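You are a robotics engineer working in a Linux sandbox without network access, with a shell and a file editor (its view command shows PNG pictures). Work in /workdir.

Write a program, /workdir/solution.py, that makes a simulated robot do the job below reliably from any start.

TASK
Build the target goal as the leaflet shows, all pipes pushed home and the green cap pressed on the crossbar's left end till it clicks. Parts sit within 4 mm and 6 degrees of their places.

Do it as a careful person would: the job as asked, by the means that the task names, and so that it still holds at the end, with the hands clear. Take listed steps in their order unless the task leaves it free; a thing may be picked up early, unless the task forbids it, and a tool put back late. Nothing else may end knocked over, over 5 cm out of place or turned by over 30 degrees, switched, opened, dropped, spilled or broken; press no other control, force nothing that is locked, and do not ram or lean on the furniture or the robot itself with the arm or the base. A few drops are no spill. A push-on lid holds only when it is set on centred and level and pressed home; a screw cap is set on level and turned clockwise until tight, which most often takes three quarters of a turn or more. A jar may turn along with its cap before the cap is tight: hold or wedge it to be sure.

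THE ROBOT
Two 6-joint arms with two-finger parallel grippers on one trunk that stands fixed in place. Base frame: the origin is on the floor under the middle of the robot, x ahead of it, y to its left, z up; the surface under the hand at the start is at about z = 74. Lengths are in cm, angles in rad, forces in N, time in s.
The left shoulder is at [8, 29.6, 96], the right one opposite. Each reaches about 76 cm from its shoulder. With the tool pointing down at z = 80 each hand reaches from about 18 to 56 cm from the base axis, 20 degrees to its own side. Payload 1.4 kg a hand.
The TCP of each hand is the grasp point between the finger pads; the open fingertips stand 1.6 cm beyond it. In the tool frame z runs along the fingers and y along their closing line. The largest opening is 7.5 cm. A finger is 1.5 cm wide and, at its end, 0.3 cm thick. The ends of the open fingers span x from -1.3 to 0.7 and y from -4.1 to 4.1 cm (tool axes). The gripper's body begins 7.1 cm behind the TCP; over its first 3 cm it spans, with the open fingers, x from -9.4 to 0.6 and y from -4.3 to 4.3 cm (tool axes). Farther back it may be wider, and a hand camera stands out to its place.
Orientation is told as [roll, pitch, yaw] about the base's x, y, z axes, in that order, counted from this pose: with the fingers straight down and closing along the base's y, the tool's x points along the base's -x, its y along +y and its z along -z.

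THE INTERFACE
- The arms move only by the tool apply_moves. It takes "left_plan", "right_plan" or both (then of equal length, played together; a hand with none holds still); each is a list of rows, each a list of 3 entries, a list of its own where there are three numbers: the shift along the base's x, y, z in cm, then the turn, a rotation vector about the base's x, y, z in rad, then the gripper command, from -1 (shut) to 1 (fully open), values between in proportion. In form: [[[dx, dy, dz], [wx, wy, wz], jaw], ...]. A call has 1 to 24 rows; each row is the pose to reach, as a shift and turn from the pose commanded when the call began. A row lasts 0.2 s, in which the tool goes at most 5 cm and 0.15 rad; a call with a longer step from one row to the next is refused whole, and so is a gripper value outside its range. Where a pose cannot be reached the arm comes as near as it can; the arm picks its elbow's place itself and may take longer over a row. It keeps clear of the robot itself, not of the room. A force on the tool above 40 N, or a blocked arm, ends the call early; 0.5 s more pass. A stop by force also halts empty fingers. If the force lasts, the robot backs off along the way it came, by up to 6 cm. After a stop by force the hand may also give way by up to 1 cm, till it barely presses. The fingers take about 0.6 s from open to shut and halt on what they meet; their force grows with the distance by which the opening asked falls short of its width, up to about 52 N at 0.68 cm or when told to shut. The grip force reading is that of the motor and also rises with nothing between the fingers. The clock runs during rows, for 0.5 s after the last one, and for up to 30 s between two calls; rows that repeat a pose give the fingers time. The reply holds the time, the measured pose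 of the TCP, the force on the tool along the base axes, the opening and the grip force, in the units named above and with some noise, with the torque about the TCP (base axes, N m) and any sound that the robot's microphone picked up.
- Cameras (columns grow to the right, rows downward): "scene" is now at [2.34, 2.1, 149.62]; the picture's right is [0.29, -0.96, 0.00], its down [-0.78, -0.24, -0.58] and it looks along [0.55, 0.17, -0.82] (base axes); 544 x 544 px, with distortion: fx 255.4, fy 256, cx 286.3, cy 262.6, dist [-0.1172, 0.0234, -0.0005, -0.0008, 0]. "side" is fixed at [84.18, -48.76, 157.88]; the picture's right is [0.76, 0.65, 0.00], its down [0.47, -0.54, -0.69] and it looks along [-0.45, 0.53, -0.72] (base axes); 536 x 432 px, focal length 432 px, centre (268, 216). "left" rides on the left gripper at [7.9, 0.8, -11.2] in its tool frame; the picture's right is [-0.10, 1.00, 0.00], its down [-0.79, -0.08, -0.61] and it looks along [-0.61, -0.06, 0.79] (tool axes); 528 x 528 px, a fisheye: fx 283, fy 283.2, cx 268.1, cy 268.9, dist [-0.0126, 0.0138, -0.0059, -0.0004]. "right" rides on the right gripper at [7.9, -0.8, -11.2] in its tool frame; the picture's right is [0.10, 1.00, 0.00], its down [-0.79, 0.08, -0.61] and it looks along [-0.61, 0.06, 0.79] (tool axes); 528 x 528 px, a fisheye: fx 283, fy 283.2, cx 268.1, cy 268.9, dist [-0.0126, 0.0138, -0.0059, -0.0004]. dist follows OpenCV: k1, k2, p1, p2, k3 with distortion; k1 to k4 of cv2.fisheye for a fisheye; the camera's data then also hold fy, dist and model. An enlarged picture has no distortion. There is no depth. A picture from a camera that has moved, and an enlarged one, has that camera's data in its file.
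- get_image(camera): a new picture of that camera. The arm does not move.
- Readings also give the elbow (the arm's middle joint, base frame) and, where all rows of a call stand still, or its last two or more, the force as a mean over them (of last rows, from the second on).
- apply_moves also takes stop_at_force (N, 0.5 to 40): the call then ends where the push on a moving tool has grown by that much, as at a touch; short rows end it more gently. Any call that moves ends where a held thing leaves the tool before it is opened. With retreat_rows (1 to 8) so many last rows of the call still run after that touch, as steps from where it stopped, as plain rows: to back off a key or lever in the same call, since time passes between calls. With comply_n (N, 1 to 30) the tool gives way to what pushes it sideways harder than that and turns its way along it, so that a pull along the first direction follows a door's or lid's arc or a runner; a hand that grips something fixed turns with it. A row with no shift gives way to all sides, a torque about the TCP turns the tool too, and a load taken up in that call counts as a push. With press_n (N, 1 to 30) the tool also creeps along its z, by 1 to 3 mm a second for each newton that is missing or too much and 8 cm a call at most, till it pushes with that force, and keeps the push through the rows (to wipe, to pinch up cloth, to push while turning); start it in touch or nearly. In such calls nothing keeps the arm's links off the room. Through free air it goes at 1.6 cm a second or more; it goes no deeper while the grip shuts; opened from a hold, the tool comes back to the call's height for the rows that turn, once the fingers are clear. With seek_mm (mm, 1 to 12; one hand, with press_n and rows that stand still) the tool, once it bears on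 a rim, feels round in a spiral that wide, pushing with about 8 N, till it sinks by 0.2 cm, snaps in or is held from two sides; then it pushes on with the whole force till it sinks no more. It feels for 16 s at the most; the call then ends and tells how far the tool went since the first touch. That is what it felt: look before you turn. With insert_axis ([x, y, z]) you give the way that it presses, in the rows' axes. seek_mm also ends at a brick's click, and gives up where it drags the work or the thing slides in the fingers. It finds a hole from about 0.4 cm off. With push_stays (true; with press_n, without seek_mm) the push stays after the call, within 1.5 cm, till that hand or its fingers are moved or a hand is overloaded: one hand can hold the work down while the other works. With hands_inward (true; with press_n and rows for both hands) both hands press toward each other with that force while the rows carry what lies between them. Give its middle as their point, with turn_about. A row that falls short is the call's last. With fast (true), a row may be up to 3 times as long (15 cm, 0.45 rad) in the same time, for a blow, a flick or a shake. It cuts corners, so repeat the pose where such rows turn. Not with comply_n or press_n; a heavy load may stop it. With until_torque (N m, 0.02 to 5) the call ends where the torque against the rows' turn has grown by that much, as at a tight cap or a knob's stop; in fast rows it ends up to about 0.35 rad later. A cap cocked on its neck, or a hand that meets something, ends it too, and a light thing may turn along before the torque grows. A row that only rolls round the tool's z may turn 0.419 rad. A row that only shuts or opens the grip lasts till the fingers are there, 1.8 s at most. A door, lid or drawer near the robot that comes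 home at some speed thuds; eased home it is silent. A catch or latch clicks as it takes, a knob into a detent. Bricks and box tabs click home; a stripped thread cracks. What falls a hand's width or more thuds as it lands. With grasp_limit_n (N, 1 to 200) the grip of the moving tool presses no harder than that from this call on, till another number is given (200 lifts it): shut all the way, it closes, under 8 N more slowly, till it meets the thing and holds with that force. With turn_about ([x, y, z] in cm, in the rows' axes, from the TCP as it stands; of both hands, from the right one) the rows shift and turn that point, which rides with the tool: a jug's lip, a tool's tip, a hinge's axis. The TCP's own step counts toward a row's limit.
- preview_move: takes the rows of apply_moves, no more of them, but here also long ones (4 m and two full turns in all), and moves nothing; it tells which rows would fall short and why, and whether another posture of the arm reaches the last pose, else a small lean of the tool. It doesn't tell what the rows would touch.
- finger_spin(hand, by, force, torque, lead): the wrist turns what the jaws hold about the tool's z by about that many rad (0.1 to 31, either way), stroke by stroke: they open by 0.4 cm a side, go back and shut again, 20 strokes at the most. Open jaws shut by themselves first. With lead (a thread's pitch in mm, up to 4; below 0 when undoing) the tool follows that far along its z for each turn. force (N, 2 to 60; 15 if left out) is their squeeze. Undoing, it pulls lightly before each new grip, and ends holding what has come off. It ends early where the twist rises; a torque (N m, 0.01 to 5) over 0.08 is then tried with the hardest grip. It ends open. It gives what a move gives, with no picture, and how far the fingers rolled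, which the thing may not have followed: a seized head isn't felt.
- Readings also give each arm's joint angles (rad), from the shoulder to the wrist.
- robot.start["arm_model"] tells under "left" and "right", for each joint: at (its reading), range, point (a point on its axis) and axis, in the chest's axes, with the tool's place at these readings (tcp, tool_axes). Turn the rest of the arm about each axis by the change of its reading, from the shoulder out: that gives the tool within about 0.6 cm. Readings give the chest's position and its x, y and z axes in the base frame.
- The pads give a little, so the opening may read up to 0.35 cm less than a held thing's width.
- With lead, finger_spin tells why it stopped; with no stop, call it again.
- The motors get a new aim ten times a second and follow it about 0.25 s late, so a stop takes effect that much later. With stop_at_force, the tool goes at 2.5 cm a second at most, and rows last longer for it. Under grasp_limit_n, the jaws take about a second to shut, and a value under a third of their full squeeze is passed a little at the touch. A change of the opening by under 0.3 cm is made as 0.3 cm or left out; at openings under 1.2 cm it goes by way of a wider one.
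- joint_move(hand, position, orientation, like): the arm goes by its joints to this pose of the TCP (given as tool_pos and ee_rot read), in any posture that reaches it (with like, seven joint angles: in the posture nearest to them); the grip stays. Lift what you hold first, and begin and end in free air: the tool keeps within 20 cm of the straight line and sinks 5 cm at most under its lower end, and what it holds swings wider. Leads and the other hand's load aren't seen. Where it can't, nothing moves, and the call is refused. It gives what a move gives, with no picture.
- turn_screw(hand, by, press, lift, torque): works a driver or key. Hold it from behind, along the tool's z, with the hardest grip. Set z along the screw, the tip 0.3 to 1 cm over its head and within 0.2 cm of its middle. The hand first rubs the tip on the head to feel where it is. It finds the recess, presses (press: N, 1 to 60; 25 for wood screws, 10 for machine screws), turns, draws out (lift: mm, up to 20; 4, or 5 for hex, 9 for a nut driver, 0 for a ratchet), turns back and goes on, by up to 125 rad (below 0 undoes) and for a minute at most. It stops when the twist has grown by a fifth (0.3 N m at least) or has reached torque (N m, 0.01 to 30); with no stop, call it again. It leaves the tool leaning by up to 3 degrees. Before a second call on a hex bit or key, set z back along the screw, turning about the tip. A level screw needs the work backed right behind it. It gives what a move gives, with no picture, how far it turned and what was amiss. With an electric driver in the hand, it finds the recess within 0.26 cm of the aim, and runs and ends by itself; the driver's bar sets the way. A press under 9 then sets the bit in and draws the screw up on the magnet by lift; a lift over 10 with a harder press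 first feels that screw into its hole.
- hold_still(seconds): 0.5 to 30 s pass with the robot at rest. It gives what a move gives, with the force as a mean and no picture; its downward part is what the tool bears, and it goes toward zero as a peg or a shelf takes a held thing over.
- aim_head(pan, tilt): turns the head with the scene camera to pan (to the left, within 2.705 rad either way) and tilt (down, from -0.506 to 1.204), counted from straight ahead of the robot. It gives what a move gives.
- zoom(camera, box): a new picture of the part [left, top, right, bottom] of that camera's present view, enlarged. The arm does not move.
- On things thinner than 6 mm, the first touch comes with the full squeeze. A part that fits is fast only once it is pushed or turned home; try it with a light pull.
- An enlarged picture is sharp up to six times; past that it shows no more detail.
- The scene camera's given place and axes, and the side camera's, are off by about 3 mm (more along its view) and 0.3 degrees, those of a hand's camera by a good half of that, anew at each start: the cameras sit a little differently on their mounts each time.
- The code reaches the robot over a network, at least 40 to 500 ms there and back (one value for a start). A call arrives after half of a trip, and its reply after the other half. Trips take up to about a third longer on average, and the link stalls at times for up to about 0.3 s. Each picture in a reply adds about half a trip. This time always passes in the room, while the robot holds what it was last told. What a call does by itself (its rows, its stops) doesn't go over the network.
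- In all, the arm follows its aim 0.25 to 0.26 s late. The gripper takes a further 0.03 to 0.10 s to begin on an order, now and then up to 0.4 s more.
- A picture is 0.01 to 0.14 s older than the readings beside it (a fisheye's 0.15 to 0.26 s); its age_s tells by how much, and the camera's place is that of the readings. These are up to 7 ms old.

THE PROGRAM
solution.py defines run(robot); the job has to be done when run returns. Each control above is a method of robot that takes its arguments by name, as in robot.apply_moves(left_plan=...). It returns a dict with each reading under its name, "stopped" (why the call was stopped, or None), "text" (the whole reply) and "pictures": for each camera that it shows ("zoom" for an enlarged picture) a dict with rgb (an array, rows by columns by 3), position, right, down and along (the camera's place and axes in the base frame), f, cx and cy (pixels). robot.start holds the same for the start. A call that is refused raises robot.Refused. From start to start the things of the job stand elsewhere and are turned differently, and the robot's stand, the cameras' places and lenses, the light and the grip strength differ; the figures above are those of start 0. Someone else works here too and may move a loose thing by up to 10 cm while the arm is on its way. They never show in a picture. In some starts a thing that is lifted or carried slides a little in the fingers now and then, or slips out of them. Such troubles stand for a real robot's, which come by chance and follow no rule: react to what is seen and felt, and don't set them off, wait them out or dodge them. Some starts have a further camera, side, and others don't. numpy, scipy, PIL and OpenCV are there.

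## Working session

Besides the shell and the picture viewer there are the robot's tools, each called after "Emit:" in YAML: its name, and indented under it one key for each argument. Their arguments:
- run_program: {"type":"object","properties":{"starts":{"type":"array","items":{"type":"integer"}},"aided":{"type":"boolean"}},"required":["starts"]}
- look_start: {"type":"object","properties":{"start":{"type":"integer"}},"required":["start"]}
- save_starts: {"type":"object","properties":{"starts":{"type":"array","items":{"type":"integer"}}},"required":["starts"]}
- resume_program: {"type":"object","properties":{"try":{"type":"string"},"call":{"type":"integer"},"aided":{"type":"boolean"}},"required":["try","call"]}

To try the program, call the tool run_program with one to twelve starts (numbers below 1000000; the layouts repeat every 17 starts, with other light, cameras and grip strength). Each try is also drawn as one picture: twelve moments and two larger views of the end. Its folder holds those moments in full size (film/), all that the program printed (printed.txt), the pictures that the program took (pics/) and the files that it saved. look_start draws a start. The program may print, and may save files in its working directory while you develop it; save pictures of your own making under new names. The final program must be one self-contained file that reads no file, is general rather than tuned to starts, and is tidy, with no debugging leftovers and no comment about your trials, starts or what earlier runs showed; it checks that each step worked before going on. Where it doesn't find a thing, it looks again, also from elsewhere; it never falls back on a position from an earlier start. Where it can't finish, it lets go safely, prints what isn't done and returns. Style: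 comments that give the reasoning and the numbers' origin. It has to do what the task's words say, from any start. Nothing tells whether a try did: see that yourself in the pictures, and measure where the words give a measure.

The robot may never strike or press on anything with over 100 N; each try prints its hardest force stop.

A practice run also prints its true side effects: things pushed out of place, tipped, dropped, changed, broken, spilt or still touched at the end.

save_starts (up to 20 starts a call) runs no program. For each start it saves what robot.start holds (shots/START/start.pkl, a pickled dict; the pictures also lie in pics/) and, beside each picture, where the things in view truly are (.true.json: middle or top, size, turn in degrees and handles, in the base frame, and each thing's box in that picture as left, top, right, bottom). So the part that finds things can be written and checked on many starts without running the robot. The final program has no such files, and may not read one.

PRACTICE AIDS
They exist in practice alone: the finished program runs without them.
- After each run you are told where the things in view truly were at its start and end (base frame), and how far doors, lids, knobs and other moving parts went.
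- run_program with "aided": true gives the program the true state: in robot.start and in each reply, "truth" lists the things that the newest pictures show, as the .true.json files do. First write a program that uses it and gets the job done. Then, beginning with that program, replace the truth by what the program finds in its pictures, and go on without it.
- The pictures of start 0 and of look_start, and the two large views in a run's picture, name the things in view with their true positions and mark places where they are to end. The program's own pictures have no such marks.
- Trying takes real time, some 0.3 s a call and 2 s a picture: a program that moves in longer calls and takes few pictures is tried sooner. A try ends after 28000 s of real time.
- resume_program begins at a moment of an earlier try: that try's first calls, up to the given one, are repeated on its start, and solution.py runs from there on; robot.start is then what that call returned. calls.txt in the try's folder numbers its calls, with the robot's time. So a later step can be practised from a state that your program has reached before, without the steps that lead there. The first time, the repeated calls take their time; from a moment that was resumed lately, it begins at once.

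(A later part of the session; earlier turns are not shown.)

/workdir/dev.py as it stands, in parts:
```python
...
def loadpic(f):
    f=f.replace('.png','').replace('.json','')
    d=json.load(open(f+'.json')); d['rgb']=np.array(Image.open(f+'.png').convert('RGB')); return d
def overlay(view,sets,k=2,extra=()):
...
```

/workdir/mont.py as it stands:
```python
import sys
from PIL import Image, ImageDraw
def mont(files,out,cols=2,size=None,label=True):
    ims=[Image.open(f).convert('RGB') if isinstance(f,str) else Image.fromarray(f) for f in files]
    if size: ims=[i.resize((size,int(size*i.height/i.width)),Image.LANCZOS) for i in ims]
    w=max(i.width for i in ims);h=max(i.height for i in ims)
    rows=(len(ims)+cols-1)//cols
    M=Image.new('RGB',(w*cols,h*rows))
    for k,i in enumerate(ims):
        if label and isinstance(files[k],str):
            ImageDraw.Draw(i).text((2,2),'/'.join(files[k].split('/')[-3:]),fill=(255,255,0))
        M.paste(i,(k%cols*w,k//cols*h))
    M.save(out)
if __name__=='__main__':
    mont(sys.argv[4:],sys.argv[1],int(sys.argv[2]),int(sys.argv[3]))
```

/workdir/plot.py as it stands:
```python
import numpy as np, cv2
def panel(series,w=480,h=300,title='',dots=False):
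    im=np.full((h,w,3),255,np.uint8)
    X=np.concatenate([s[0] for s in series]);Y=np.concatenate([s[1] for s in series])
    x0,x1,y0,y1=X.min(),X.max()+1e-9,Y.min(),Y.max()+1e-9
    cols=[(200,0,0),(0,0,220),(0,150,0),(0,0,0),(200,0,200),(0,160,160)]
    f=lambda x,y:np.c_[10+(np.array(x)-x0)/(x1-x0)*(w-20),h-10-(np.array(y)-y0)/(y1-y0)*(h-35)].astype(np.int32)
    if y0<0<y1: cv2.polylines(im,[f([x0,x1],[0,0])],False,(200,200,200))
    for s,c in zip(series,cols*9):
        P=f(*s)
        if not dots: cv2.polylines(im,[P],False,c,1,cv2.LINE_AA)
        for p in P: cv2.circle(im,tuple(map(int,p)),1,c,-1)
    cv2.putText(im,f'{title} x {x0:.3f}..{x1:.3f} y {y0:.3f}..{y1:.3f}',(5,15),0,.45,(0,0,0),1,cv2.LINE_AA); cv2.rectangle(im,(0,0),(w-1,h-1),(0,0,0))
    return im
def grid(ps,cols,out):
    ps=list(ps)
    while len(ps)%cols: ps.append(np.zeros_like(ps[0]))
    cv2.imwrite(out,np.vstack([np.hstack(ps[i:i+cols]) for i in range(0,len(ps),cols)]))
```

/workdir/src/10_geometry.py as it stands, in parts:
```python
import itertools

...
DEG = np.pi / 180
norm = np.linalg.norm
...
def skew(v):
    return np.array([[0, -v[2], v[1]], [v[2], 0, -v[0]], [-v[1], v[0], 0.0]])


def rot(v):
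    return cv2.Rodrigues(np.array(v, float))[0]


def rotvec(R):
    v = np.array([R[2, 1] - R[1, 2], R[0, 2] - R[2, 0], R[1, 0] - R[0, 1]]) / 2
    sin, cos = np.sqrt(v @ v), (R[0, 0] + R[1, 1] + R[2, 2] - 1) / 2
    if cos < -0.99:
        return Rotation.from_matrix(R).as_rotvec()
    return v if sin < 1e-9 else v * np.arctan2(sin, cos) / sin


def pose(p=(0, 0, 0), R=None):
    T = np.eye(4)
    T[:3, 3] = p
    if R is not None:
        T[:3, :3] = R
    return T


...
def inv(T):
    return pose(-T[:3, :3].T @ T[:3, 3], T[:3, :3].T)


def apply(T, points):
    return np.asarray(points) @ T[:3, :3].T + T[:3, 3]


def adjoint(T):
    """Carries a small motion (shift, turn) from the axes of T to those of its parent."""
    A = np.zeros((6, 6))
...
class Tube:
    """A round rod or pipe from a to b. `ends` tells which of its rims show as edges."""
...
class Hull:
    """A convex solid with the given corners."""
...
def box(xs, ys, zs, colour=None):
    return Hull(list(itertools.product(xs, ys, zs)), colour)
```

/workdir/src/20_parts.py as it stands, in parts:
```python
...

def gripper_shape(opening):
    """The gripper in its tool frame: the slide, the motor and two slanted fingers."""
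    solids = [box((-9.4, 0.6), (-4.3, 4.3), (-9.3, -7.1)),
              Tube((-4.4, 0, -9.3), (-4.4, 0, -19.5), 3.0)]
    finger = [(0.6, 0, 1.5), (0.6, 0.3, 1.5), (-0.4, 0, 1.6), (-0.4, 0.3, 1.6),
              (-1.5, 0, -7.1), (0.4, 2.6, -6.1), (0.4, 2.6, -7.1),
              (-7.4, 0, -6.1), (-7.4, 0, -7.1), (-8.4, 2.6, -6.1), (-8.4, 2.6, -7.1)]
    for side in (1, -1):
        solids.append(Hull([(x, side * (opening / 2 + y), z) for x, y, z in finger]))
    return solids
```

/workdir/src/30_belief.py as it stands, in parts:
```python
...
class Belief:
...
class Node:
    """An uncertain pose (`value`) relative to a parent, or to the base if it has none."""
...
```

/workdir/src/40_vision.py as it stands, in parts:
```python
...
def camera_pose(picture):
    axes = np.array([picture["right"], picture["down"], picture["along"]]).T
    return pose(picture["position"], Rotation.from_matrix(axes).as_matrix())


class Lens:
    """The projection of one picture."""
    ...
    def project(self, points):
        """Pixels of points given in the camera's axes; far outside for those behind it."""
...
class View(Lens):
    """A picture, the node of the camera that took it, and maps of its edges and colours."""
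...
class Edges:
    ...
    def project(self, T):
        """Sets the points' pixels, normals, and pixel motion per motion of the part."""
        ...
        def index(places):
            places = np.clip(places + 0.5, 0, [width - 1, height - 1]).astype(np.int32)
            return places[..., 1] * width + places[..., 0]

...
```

View /workdir/tmp/a.png

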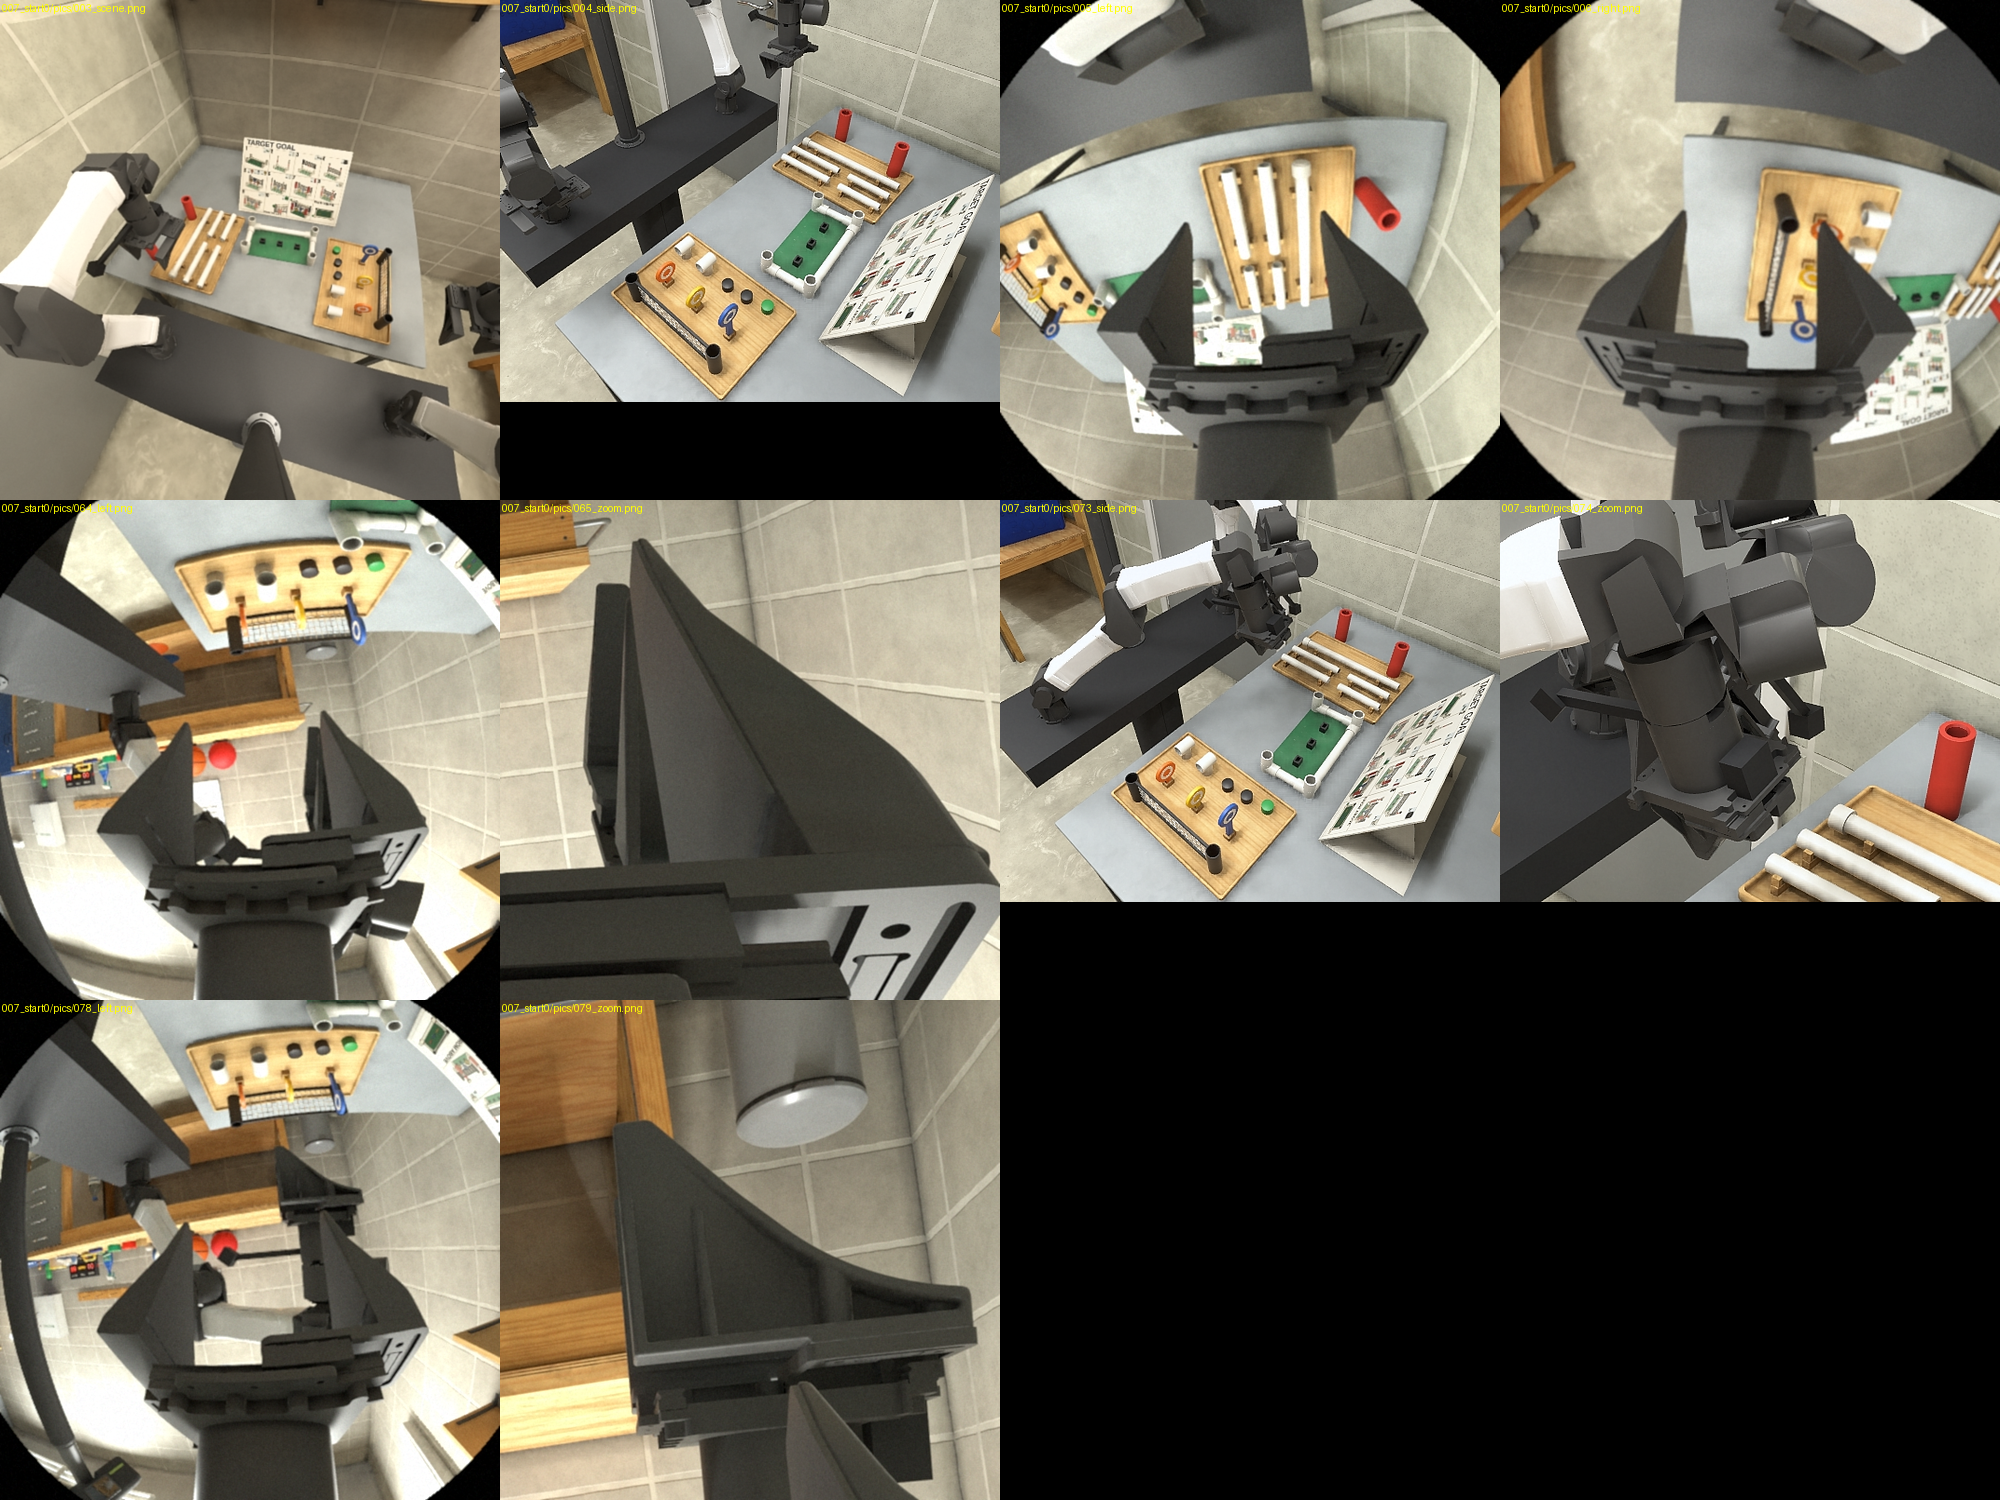

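```bash
cd /workdir && cp src/45_kinematics.py tmp/old_kin.py && cat > src/45_kinematics.py <<'EOF'
# ======================================================================================
# The arms' kinematics, for arrays of postures at once. The link lengths are those of
# robot.start["arm_model"].
# ======================================================================================

JOINTS = [0, 1, 3, 4, 5, 6]          # the third of the seven listed joints is a dummy
SHOULDER_OUT, UPPER_ARM, FOREARM, WRIST_LINK = 2.0, 26.4, np.array([24.5, 0, 6.0]), 7.4
WRIST = np.array([-4.4, 0, -16.63])  # where the last two axes cross, in the tool frame
DOWN = np.diag([-1.0, 1.0, -1.0])    # tool axes with the fingers straight down
AHEAD = rot(-Y * np.pi / 2) @ DOWN   # and with the fingers straight ahead


def tool_axes(yaw=0.0, pitch=0.0):
    """A positive pitch swings the fingers from straight down to ahead."""
    return spin(Z, yaw) @ spin(-Y, pitch) @ DOWN


class Chain:
    def __init__(self, model, chest):
        self.base = chest + np.array([*model["point"][0][:2], model["point"][1][2]])
        self.side = np.sign(self.base[1])
        self.low, self.high = np.array(model["range"])[JOINTS].T
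        # A straight elbow and a wrist bent square steer badly, so both are left out.
        self.low[2], self.low[4], self.high[4] = 0.4, 0.2, np.pi - 0.2

    def links(self, q):
        """The tool's pose, and a point on each joint's axis with its direction."""
        q = np.moveaxis(q, -1, 0)
        plane = spin(Z, -self.side * q[0])
        fore = plane @ spin(Y, q[1] + q[2] - np.pi / 2)
        link = fore @ spin(Y, q[3])
        palm = link @ spin(Z, self.side * (q[4] - np.pi / 2))
        R = palm @ spin(X, -self.side * q[5]) @ AHEAD
        shoulder = self.base + plane[..., 0] * SHOULDER_OUT
        elbow = shoulder + (plane @ spin(Y, q[1]))[..., 2] * UPPER_ARM
        knuckle = elbow + fore @ FOREARM
        wrist = knuckle + link[..., 0] * WRIST_LINK
        points = [self.base + 0 * wrist, shoulder, elbow, knuckle, wrist, wrist]
        axes = [-self.side * plane[..., 2], *[plane[..., 1]] * 3,
                self.side * link[..., 2], -self.side * palm[..., 0]]
        return pose(wrist - R @ WRIST, R), np.stack(points, -2), np.stack(axes, -2)

    def forward(self, q):
        return self.links(q)[0]

    def inverse(self, T):
        """Joint angles, elbow up, for a tool pose. Out of reach, the elbow comes out straight."""
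        R = T[..., :3, :3]
        x, y, z = np.moveaxis(T[..., :3, 3] + R @ WRIST - self.base, -1, 0)
        yaw = np.arctan2(y, x)
        M = spin(Z, -yaw) @ R @ AHEAD.T
        dip = np.arctan2(-M[..., 2, 0], M[..., 0, 0])
        out, up = np.hypot(x, y) - SHOULDER_OUT - WRIST_LINK * np.cos(dip), z + WRIST_LINK * np.sin(dip)
        a, b = UPPER_ARM, norm(FOREARM)
        bend = np.arccos(np.clip((out ** 2 + up ** 2 - a * a - b * b) / (2 * a * b), -1, 1))
        shoulder = np.arctan2(out, up) - np.arctan2(b * np.sin(bend), a + b * np.cos(bend))
        elbow = bend + np.arctan2(FOREARM[2], FOREARM[0])
        return np.stack([-self.side * yaw, shoulder, elbow, dip - shoulder - elbow + np.pi / 2,
                         np.pi / 2 + self.side * np.arcsin(np.clip(M[..., 1, 0], -1, 1)),
                         self.side * np.arctan2(M[..., 1, 2], M[..., 1, 1])], -1)

    def leeway(self, q):
        """How far the joint nearest to a limit is from it."""
        return np.minimum(q - self.low, self.high - q).min(axis=-1)

    def weight(self, q):
        """Torque of the arm's weight about each joint (N m), from rough masses (kg)."""
        T, points, axes = self.links(q)
        masses = ((1.4, (points[1] + points[2]) / 2, 1), (1.0, (points[2] + points[3]) / 2, 2),
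                  (0.4, points[3], 2), (0.4, points[4] + 4 * self.side * axes[4], 3),
                  (1.0, apply(T, (-4.4, 0, -11)), 5))
        return sum(0.098 * kg * np.sum(np.cross(Z, at - points) * axes, axis=1) * (np.arange(6) <= last)
                   for kg, at, last in masses)

    def limbs(self, q):
        """Rods (end, end, radius) that enclose the arm as far as the wrist."""
        _, points, axes = self.links(q)
        _, shoulder, elbow, knuckle, wrist, _ = np.moveaxis(points, -2, 0)
        crook = elbow + 0.2 * (knuckle - elbow + np.cross(knuckle - elbow, axes[..., 1, :]))
        motor = wrist + 6.0 * self.side * axes[..., 4, :]
        return [(shoulder, elbow, 4.8), (elbow, crook, 4.8), (crook, knuckle, 3.8),
                (knuckle, motor, 4.0), (motor, wrist, 3.8)]


EOF
python3 - <<'EOF'
import re
s=open('src/10_geometry.py').read()
s=s.replace('''def pose(p=(0, 0, 0), R=None):
    T = np.eye(4)
    T[:3, 3] = p
    if R is not None:
        T[:3, :3] = R
    return T
''','''def spin(axis, angle):
    """Rotation matrices about one axis for an array of angles."""
    K, angle = skew(axis), np.asarray(angle)[..., None, None]
    return np.eye(3) + np.sin(angle) * K + (1 - np.cos(angle)) * (K @ K)


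def pose(p=(0, 0, 0), R=np.eye(3)):
    T = np.zeros(np.broadcast_shapes(np.shape(p)[:-1], R.shape[:-2]) + (4, 4))
    T[..., :3, :3], T[..., :3, 3], T[..., 3, 3] = R, p, 1
    return T
''')
s=s.replace('''def apply(T, points):
    return np.asarray(points) @ T[:3, :3].T + T[:3, 3]
''','''def apply(T, points):
    """Points carried by a pose, or by each of an array of poses."""
    if T.ndim == 2:
        return np.asarray(points) @ T[:3, :3].T + T[:3, 3]
    return points @ np.swapaxes(T[..., :3, :3], -1, -2) + T[..., None, :3, 3]
''')
open('src/10_geometry.py','w').write(s)
s=open('src/20_parts.py').read()
i=s.index('def gripper_shape')
s=s[:i]+'''def palm_shape(lens):
    """The gripper without fingers, in its tool frame: slide, motor, plug, stalk and camera."""
    back = apply(lens, -2.3 * Z)
    return [box((-9.4, 0.6), (-4.3, 4.3), (-9.3, -7.1)), Tube((-4.4, 0, -9.3), (-4.4, 0, -19.5), 3.0),
            box((-9.4, -7), (-1.5, 1.5), (-12.5, -9.3)),
            Tube((-1.4, 0, -12.5), back, 0.7), Tube(apply(lens, -0.4 * Z), back, 1.45)]


@functools.lru_cache
def fingers_shape(opening):
    outline = [(0.6, 0, 1.5), (0.6, 0.3, 1.5), (-0.4, 0, 1.6), (-0.4, 0.3, 1.6),
               (-1.5, 0, -7.1), (0.4, 2.6, -6.1), (0.4, 2.6, -7.1),
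               (-7.4, 0, -6.1), (-7.4, 0, -7.1), (-8.4, 2.6, -6.1), (-8.4, 2.6, -7.1)]
    return [Hull([(x, side * (opening / 2 + y), z) for x, y, z in outline]) for side in (1, -1)]


'''
open('src/20_parts.py','w').write(s)
s=open('src/10_geometry.py').read().replace('import itertools','import functools\nimport itertools');open('src/10_geometry.py','w').write(s)
EOF
cat > tmp/t1.py <<'EOF'
import sys; sys.path.insert(0,'/workdir')
from dev import *
E=[]
for i in range(17):
    st=pickle.load(open(f'shots/{i}/start.pkl','rb'))
    for h in('left','right'):
        m=st['arm_model'][h]; ch=Chain(m,96*Z); q=np.array(m['at'])[JOINTS]; T=ch.forward(q)
        Tm=pose(np.array(m['tcp'])+96*Z,Rotation.from_matrix(np.array(m['tool_axes']).T).as_matrix()); D=inv(T)@Tm
        C=inv(T)@camera_pose(st['pictures'][h])
        E.append(np.r_[D[:3,3],rotvec(D[:3,:3])/DEG,np.abs(ch.inverse(T)-q).max(),C[:3,3]*[1,ch.side,1],st['chest position']])
E=np.array(E);print(E.mean(0),E.std(0),sep='\n')
log=pickle.load(open('runs/007_start0/log.pkl','rb'));st=log[0][2]
files=[f for f in sorted(glob.glob('runs/007_start0/pics/*.png')) if '/000_' not in f];k=0;ims=[]
for l in log[1:]:
    if 'clock' in l[2]: last=l[2]
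    if not l[2]['pictures']: continue
    f=files[k];k+=1
    if not any(s in f for s in('003_','074_','078_','079_')): continue
    p=loadpic(f);B=Belief();v=View(p,Node(B,camera_pose(p),np.zeros(6)));ex=[]
    for h in('left','right'):
        m=st['arm_model'][h]; ch=Chain(m,96*Z); C=inv(ch.forward(np.array(m['at'])[JOINTS]))@camera_pose(st['pictures'][h])
        q=np.array(last[h+'_joint angles'])[JOINTS]
        if h=='left' and '003_' not in f: continue
        ex+=[(ch.forward(q),palm_shape(C)+fingers_shape(last[h+'_opening'])),(np.eye(4),[Tube(*l) for l in ch.limbs(q)])]
    ims.append(overlay(v,[],extra=ex))
mont(ims,'tmp/a.png',2,800)
EOF
python3 tmp/t1.py
```

```text
[ -0.     -0.      0.     -0.001   0.001  -0.001   0.      7.87    0.733 -11.181   0.002   0.002  95.996]
[0.003 0.003 0.003 0.004 0.005 0.004 0.    0.033 0.02  0.095 0.011 0.011 0.013]
```

View /workdir/tmp/a.png

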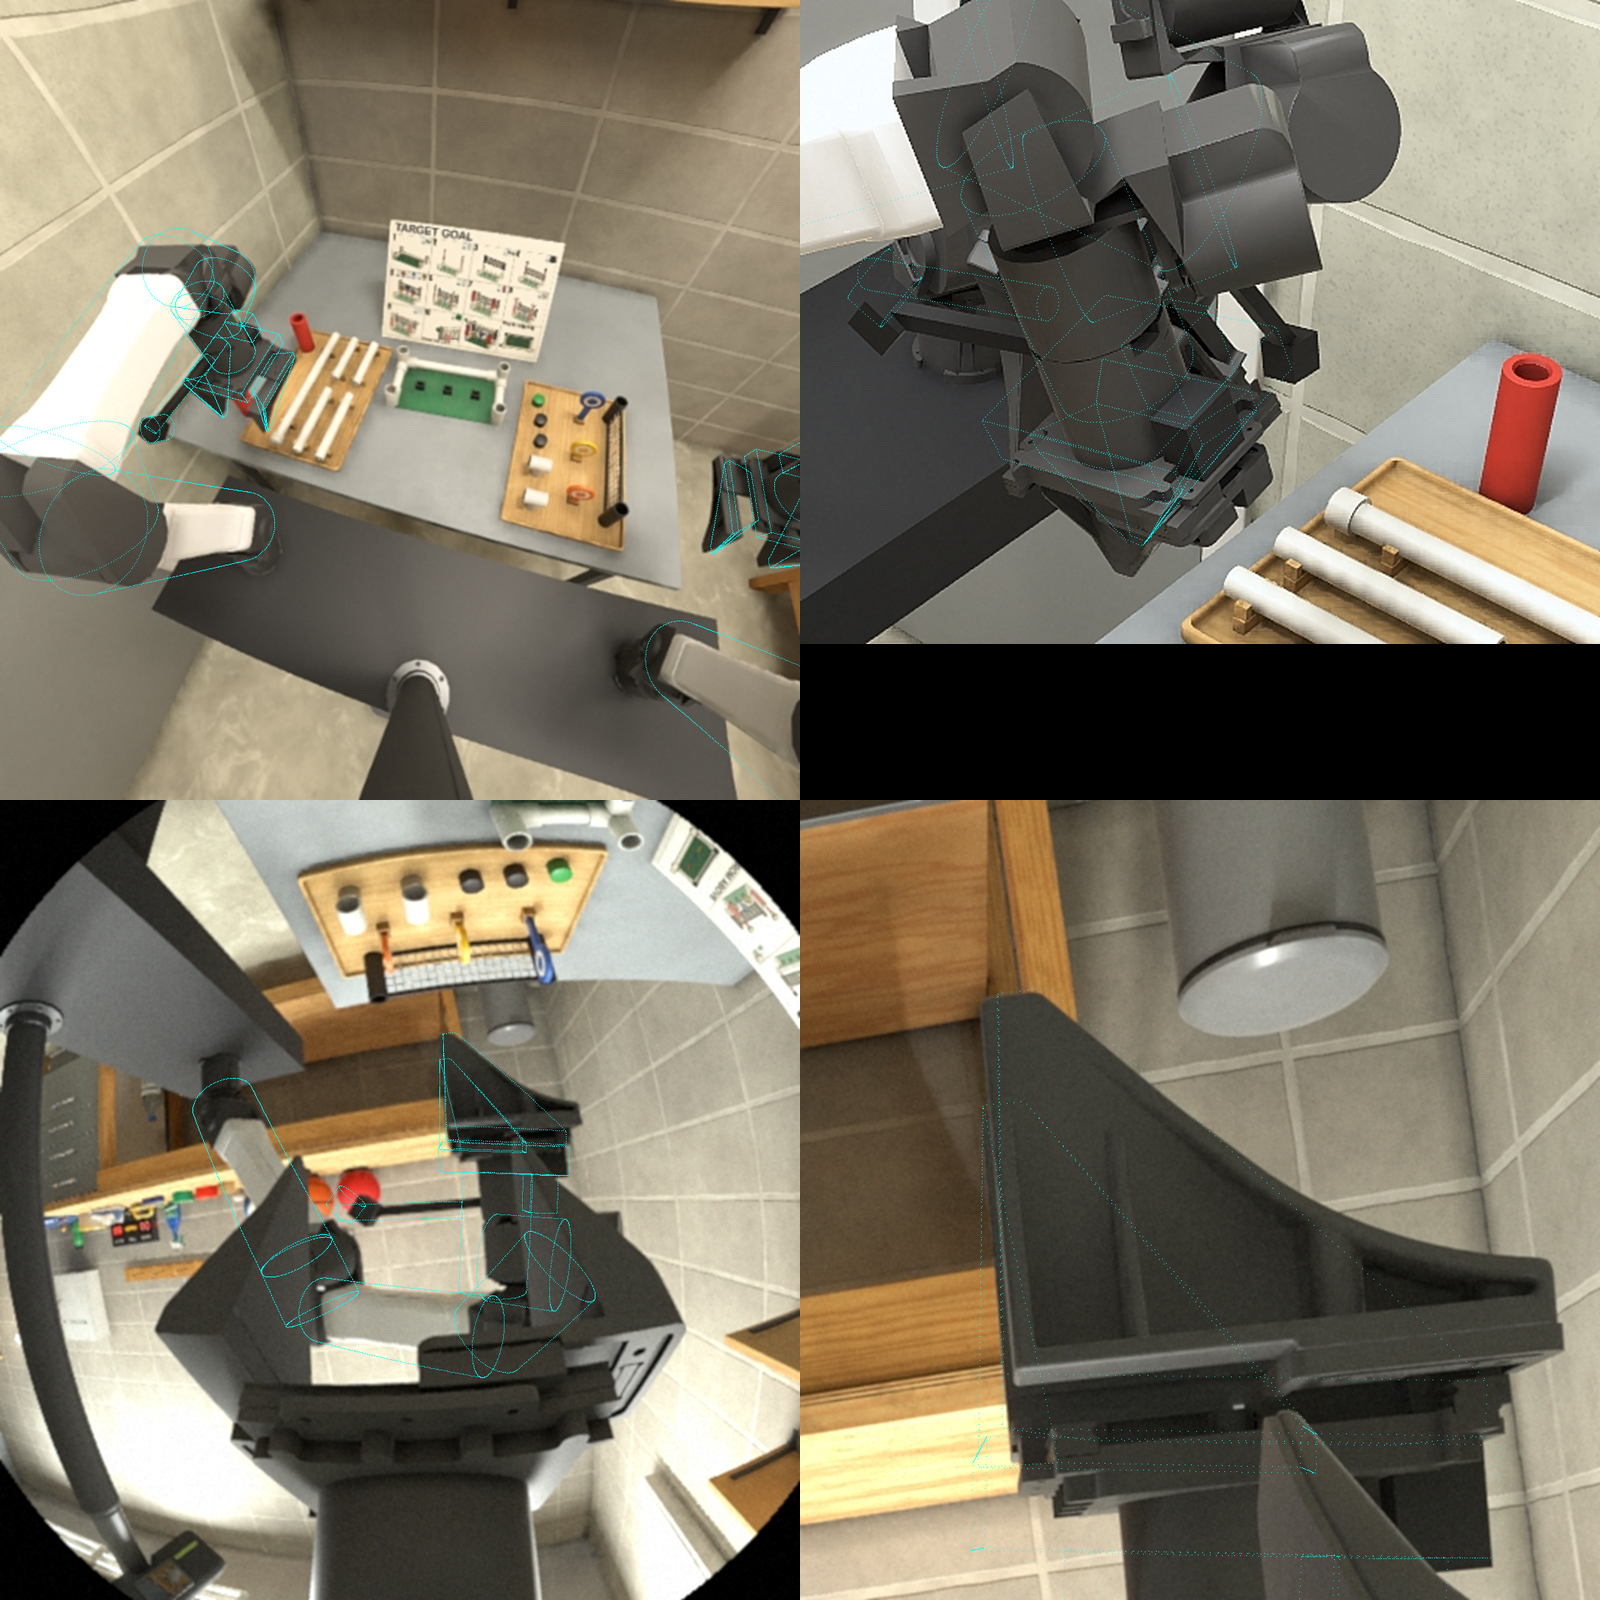

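```bash
cd /workdir && cat > tmp/t2.py <<'EOF'
import sys; sys.path.insert(0,'/workdir')
from dev import *
from scipy.optimize import least_squares
def tri(obs):
    def f(p): return np.concatenate([Lens(c).project(apply(inv(camera_pose(c)),p[None]))[0]-uv for c,uv in obs])
    r=least_squares(f,np.array([40,0,85.])); return r.x,np.abs(r.fun).max()
sc=loadpic('runs/007_start0/pics/003_scene');sd=loadpic('runs/007_start0/pics/004_side')
k=544/800
for n,a,b in [('TL',(391,220),(531,189)),('TR',(565,241),(457,346)),('BR',(538,364),(342,364))]:
    print(n,*tri([(sc,np.array(a)*k),(sd,np.array(b))]))
print('plat',*tri([(sc,np.array((222,474))*k),(sd,np.array((297,115)))]))
ims=[]
xs,ys=np.meshgrid(np.arange(100,10,-.33),np.arange(80,-70,-.33),indexing='ij')
P=np.stack([xs,ys,74+0*xs],-1)
for i in range(17):
    p=loadpic(f'shots/{i}/pics/000_side'); uv=Lens(p).project(apply(inv(camera_pose(p)),P))
    im=cv2.remap(p['rgb'],uv.astype(np.float32),None,cv2.INTER_LINEAR)
    for y in range(-60,81,20): im[::4,int((80-y)/.33)]=(255,0,255)
    for x in range(20,101,20): im[int((100-x)/.33),::4]=(255,0,255)
    cv2.putText(im,str(i),(400,20),0,.6,(255,255,0),2);ims.append(im)
mont(ims,'tmp/a.png',4)
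EOF
python3 tmp/t2.py
```

```text
TL [82.303 33.873 99.484] 0.34172143641131925
TR [85.402 -8.294 99.947] 0.37464405342299756
BR [69.857 -9.299 73.838] 1.2546917769801098
plat [16.056 45.072 83.775] 2.12659401934809
```

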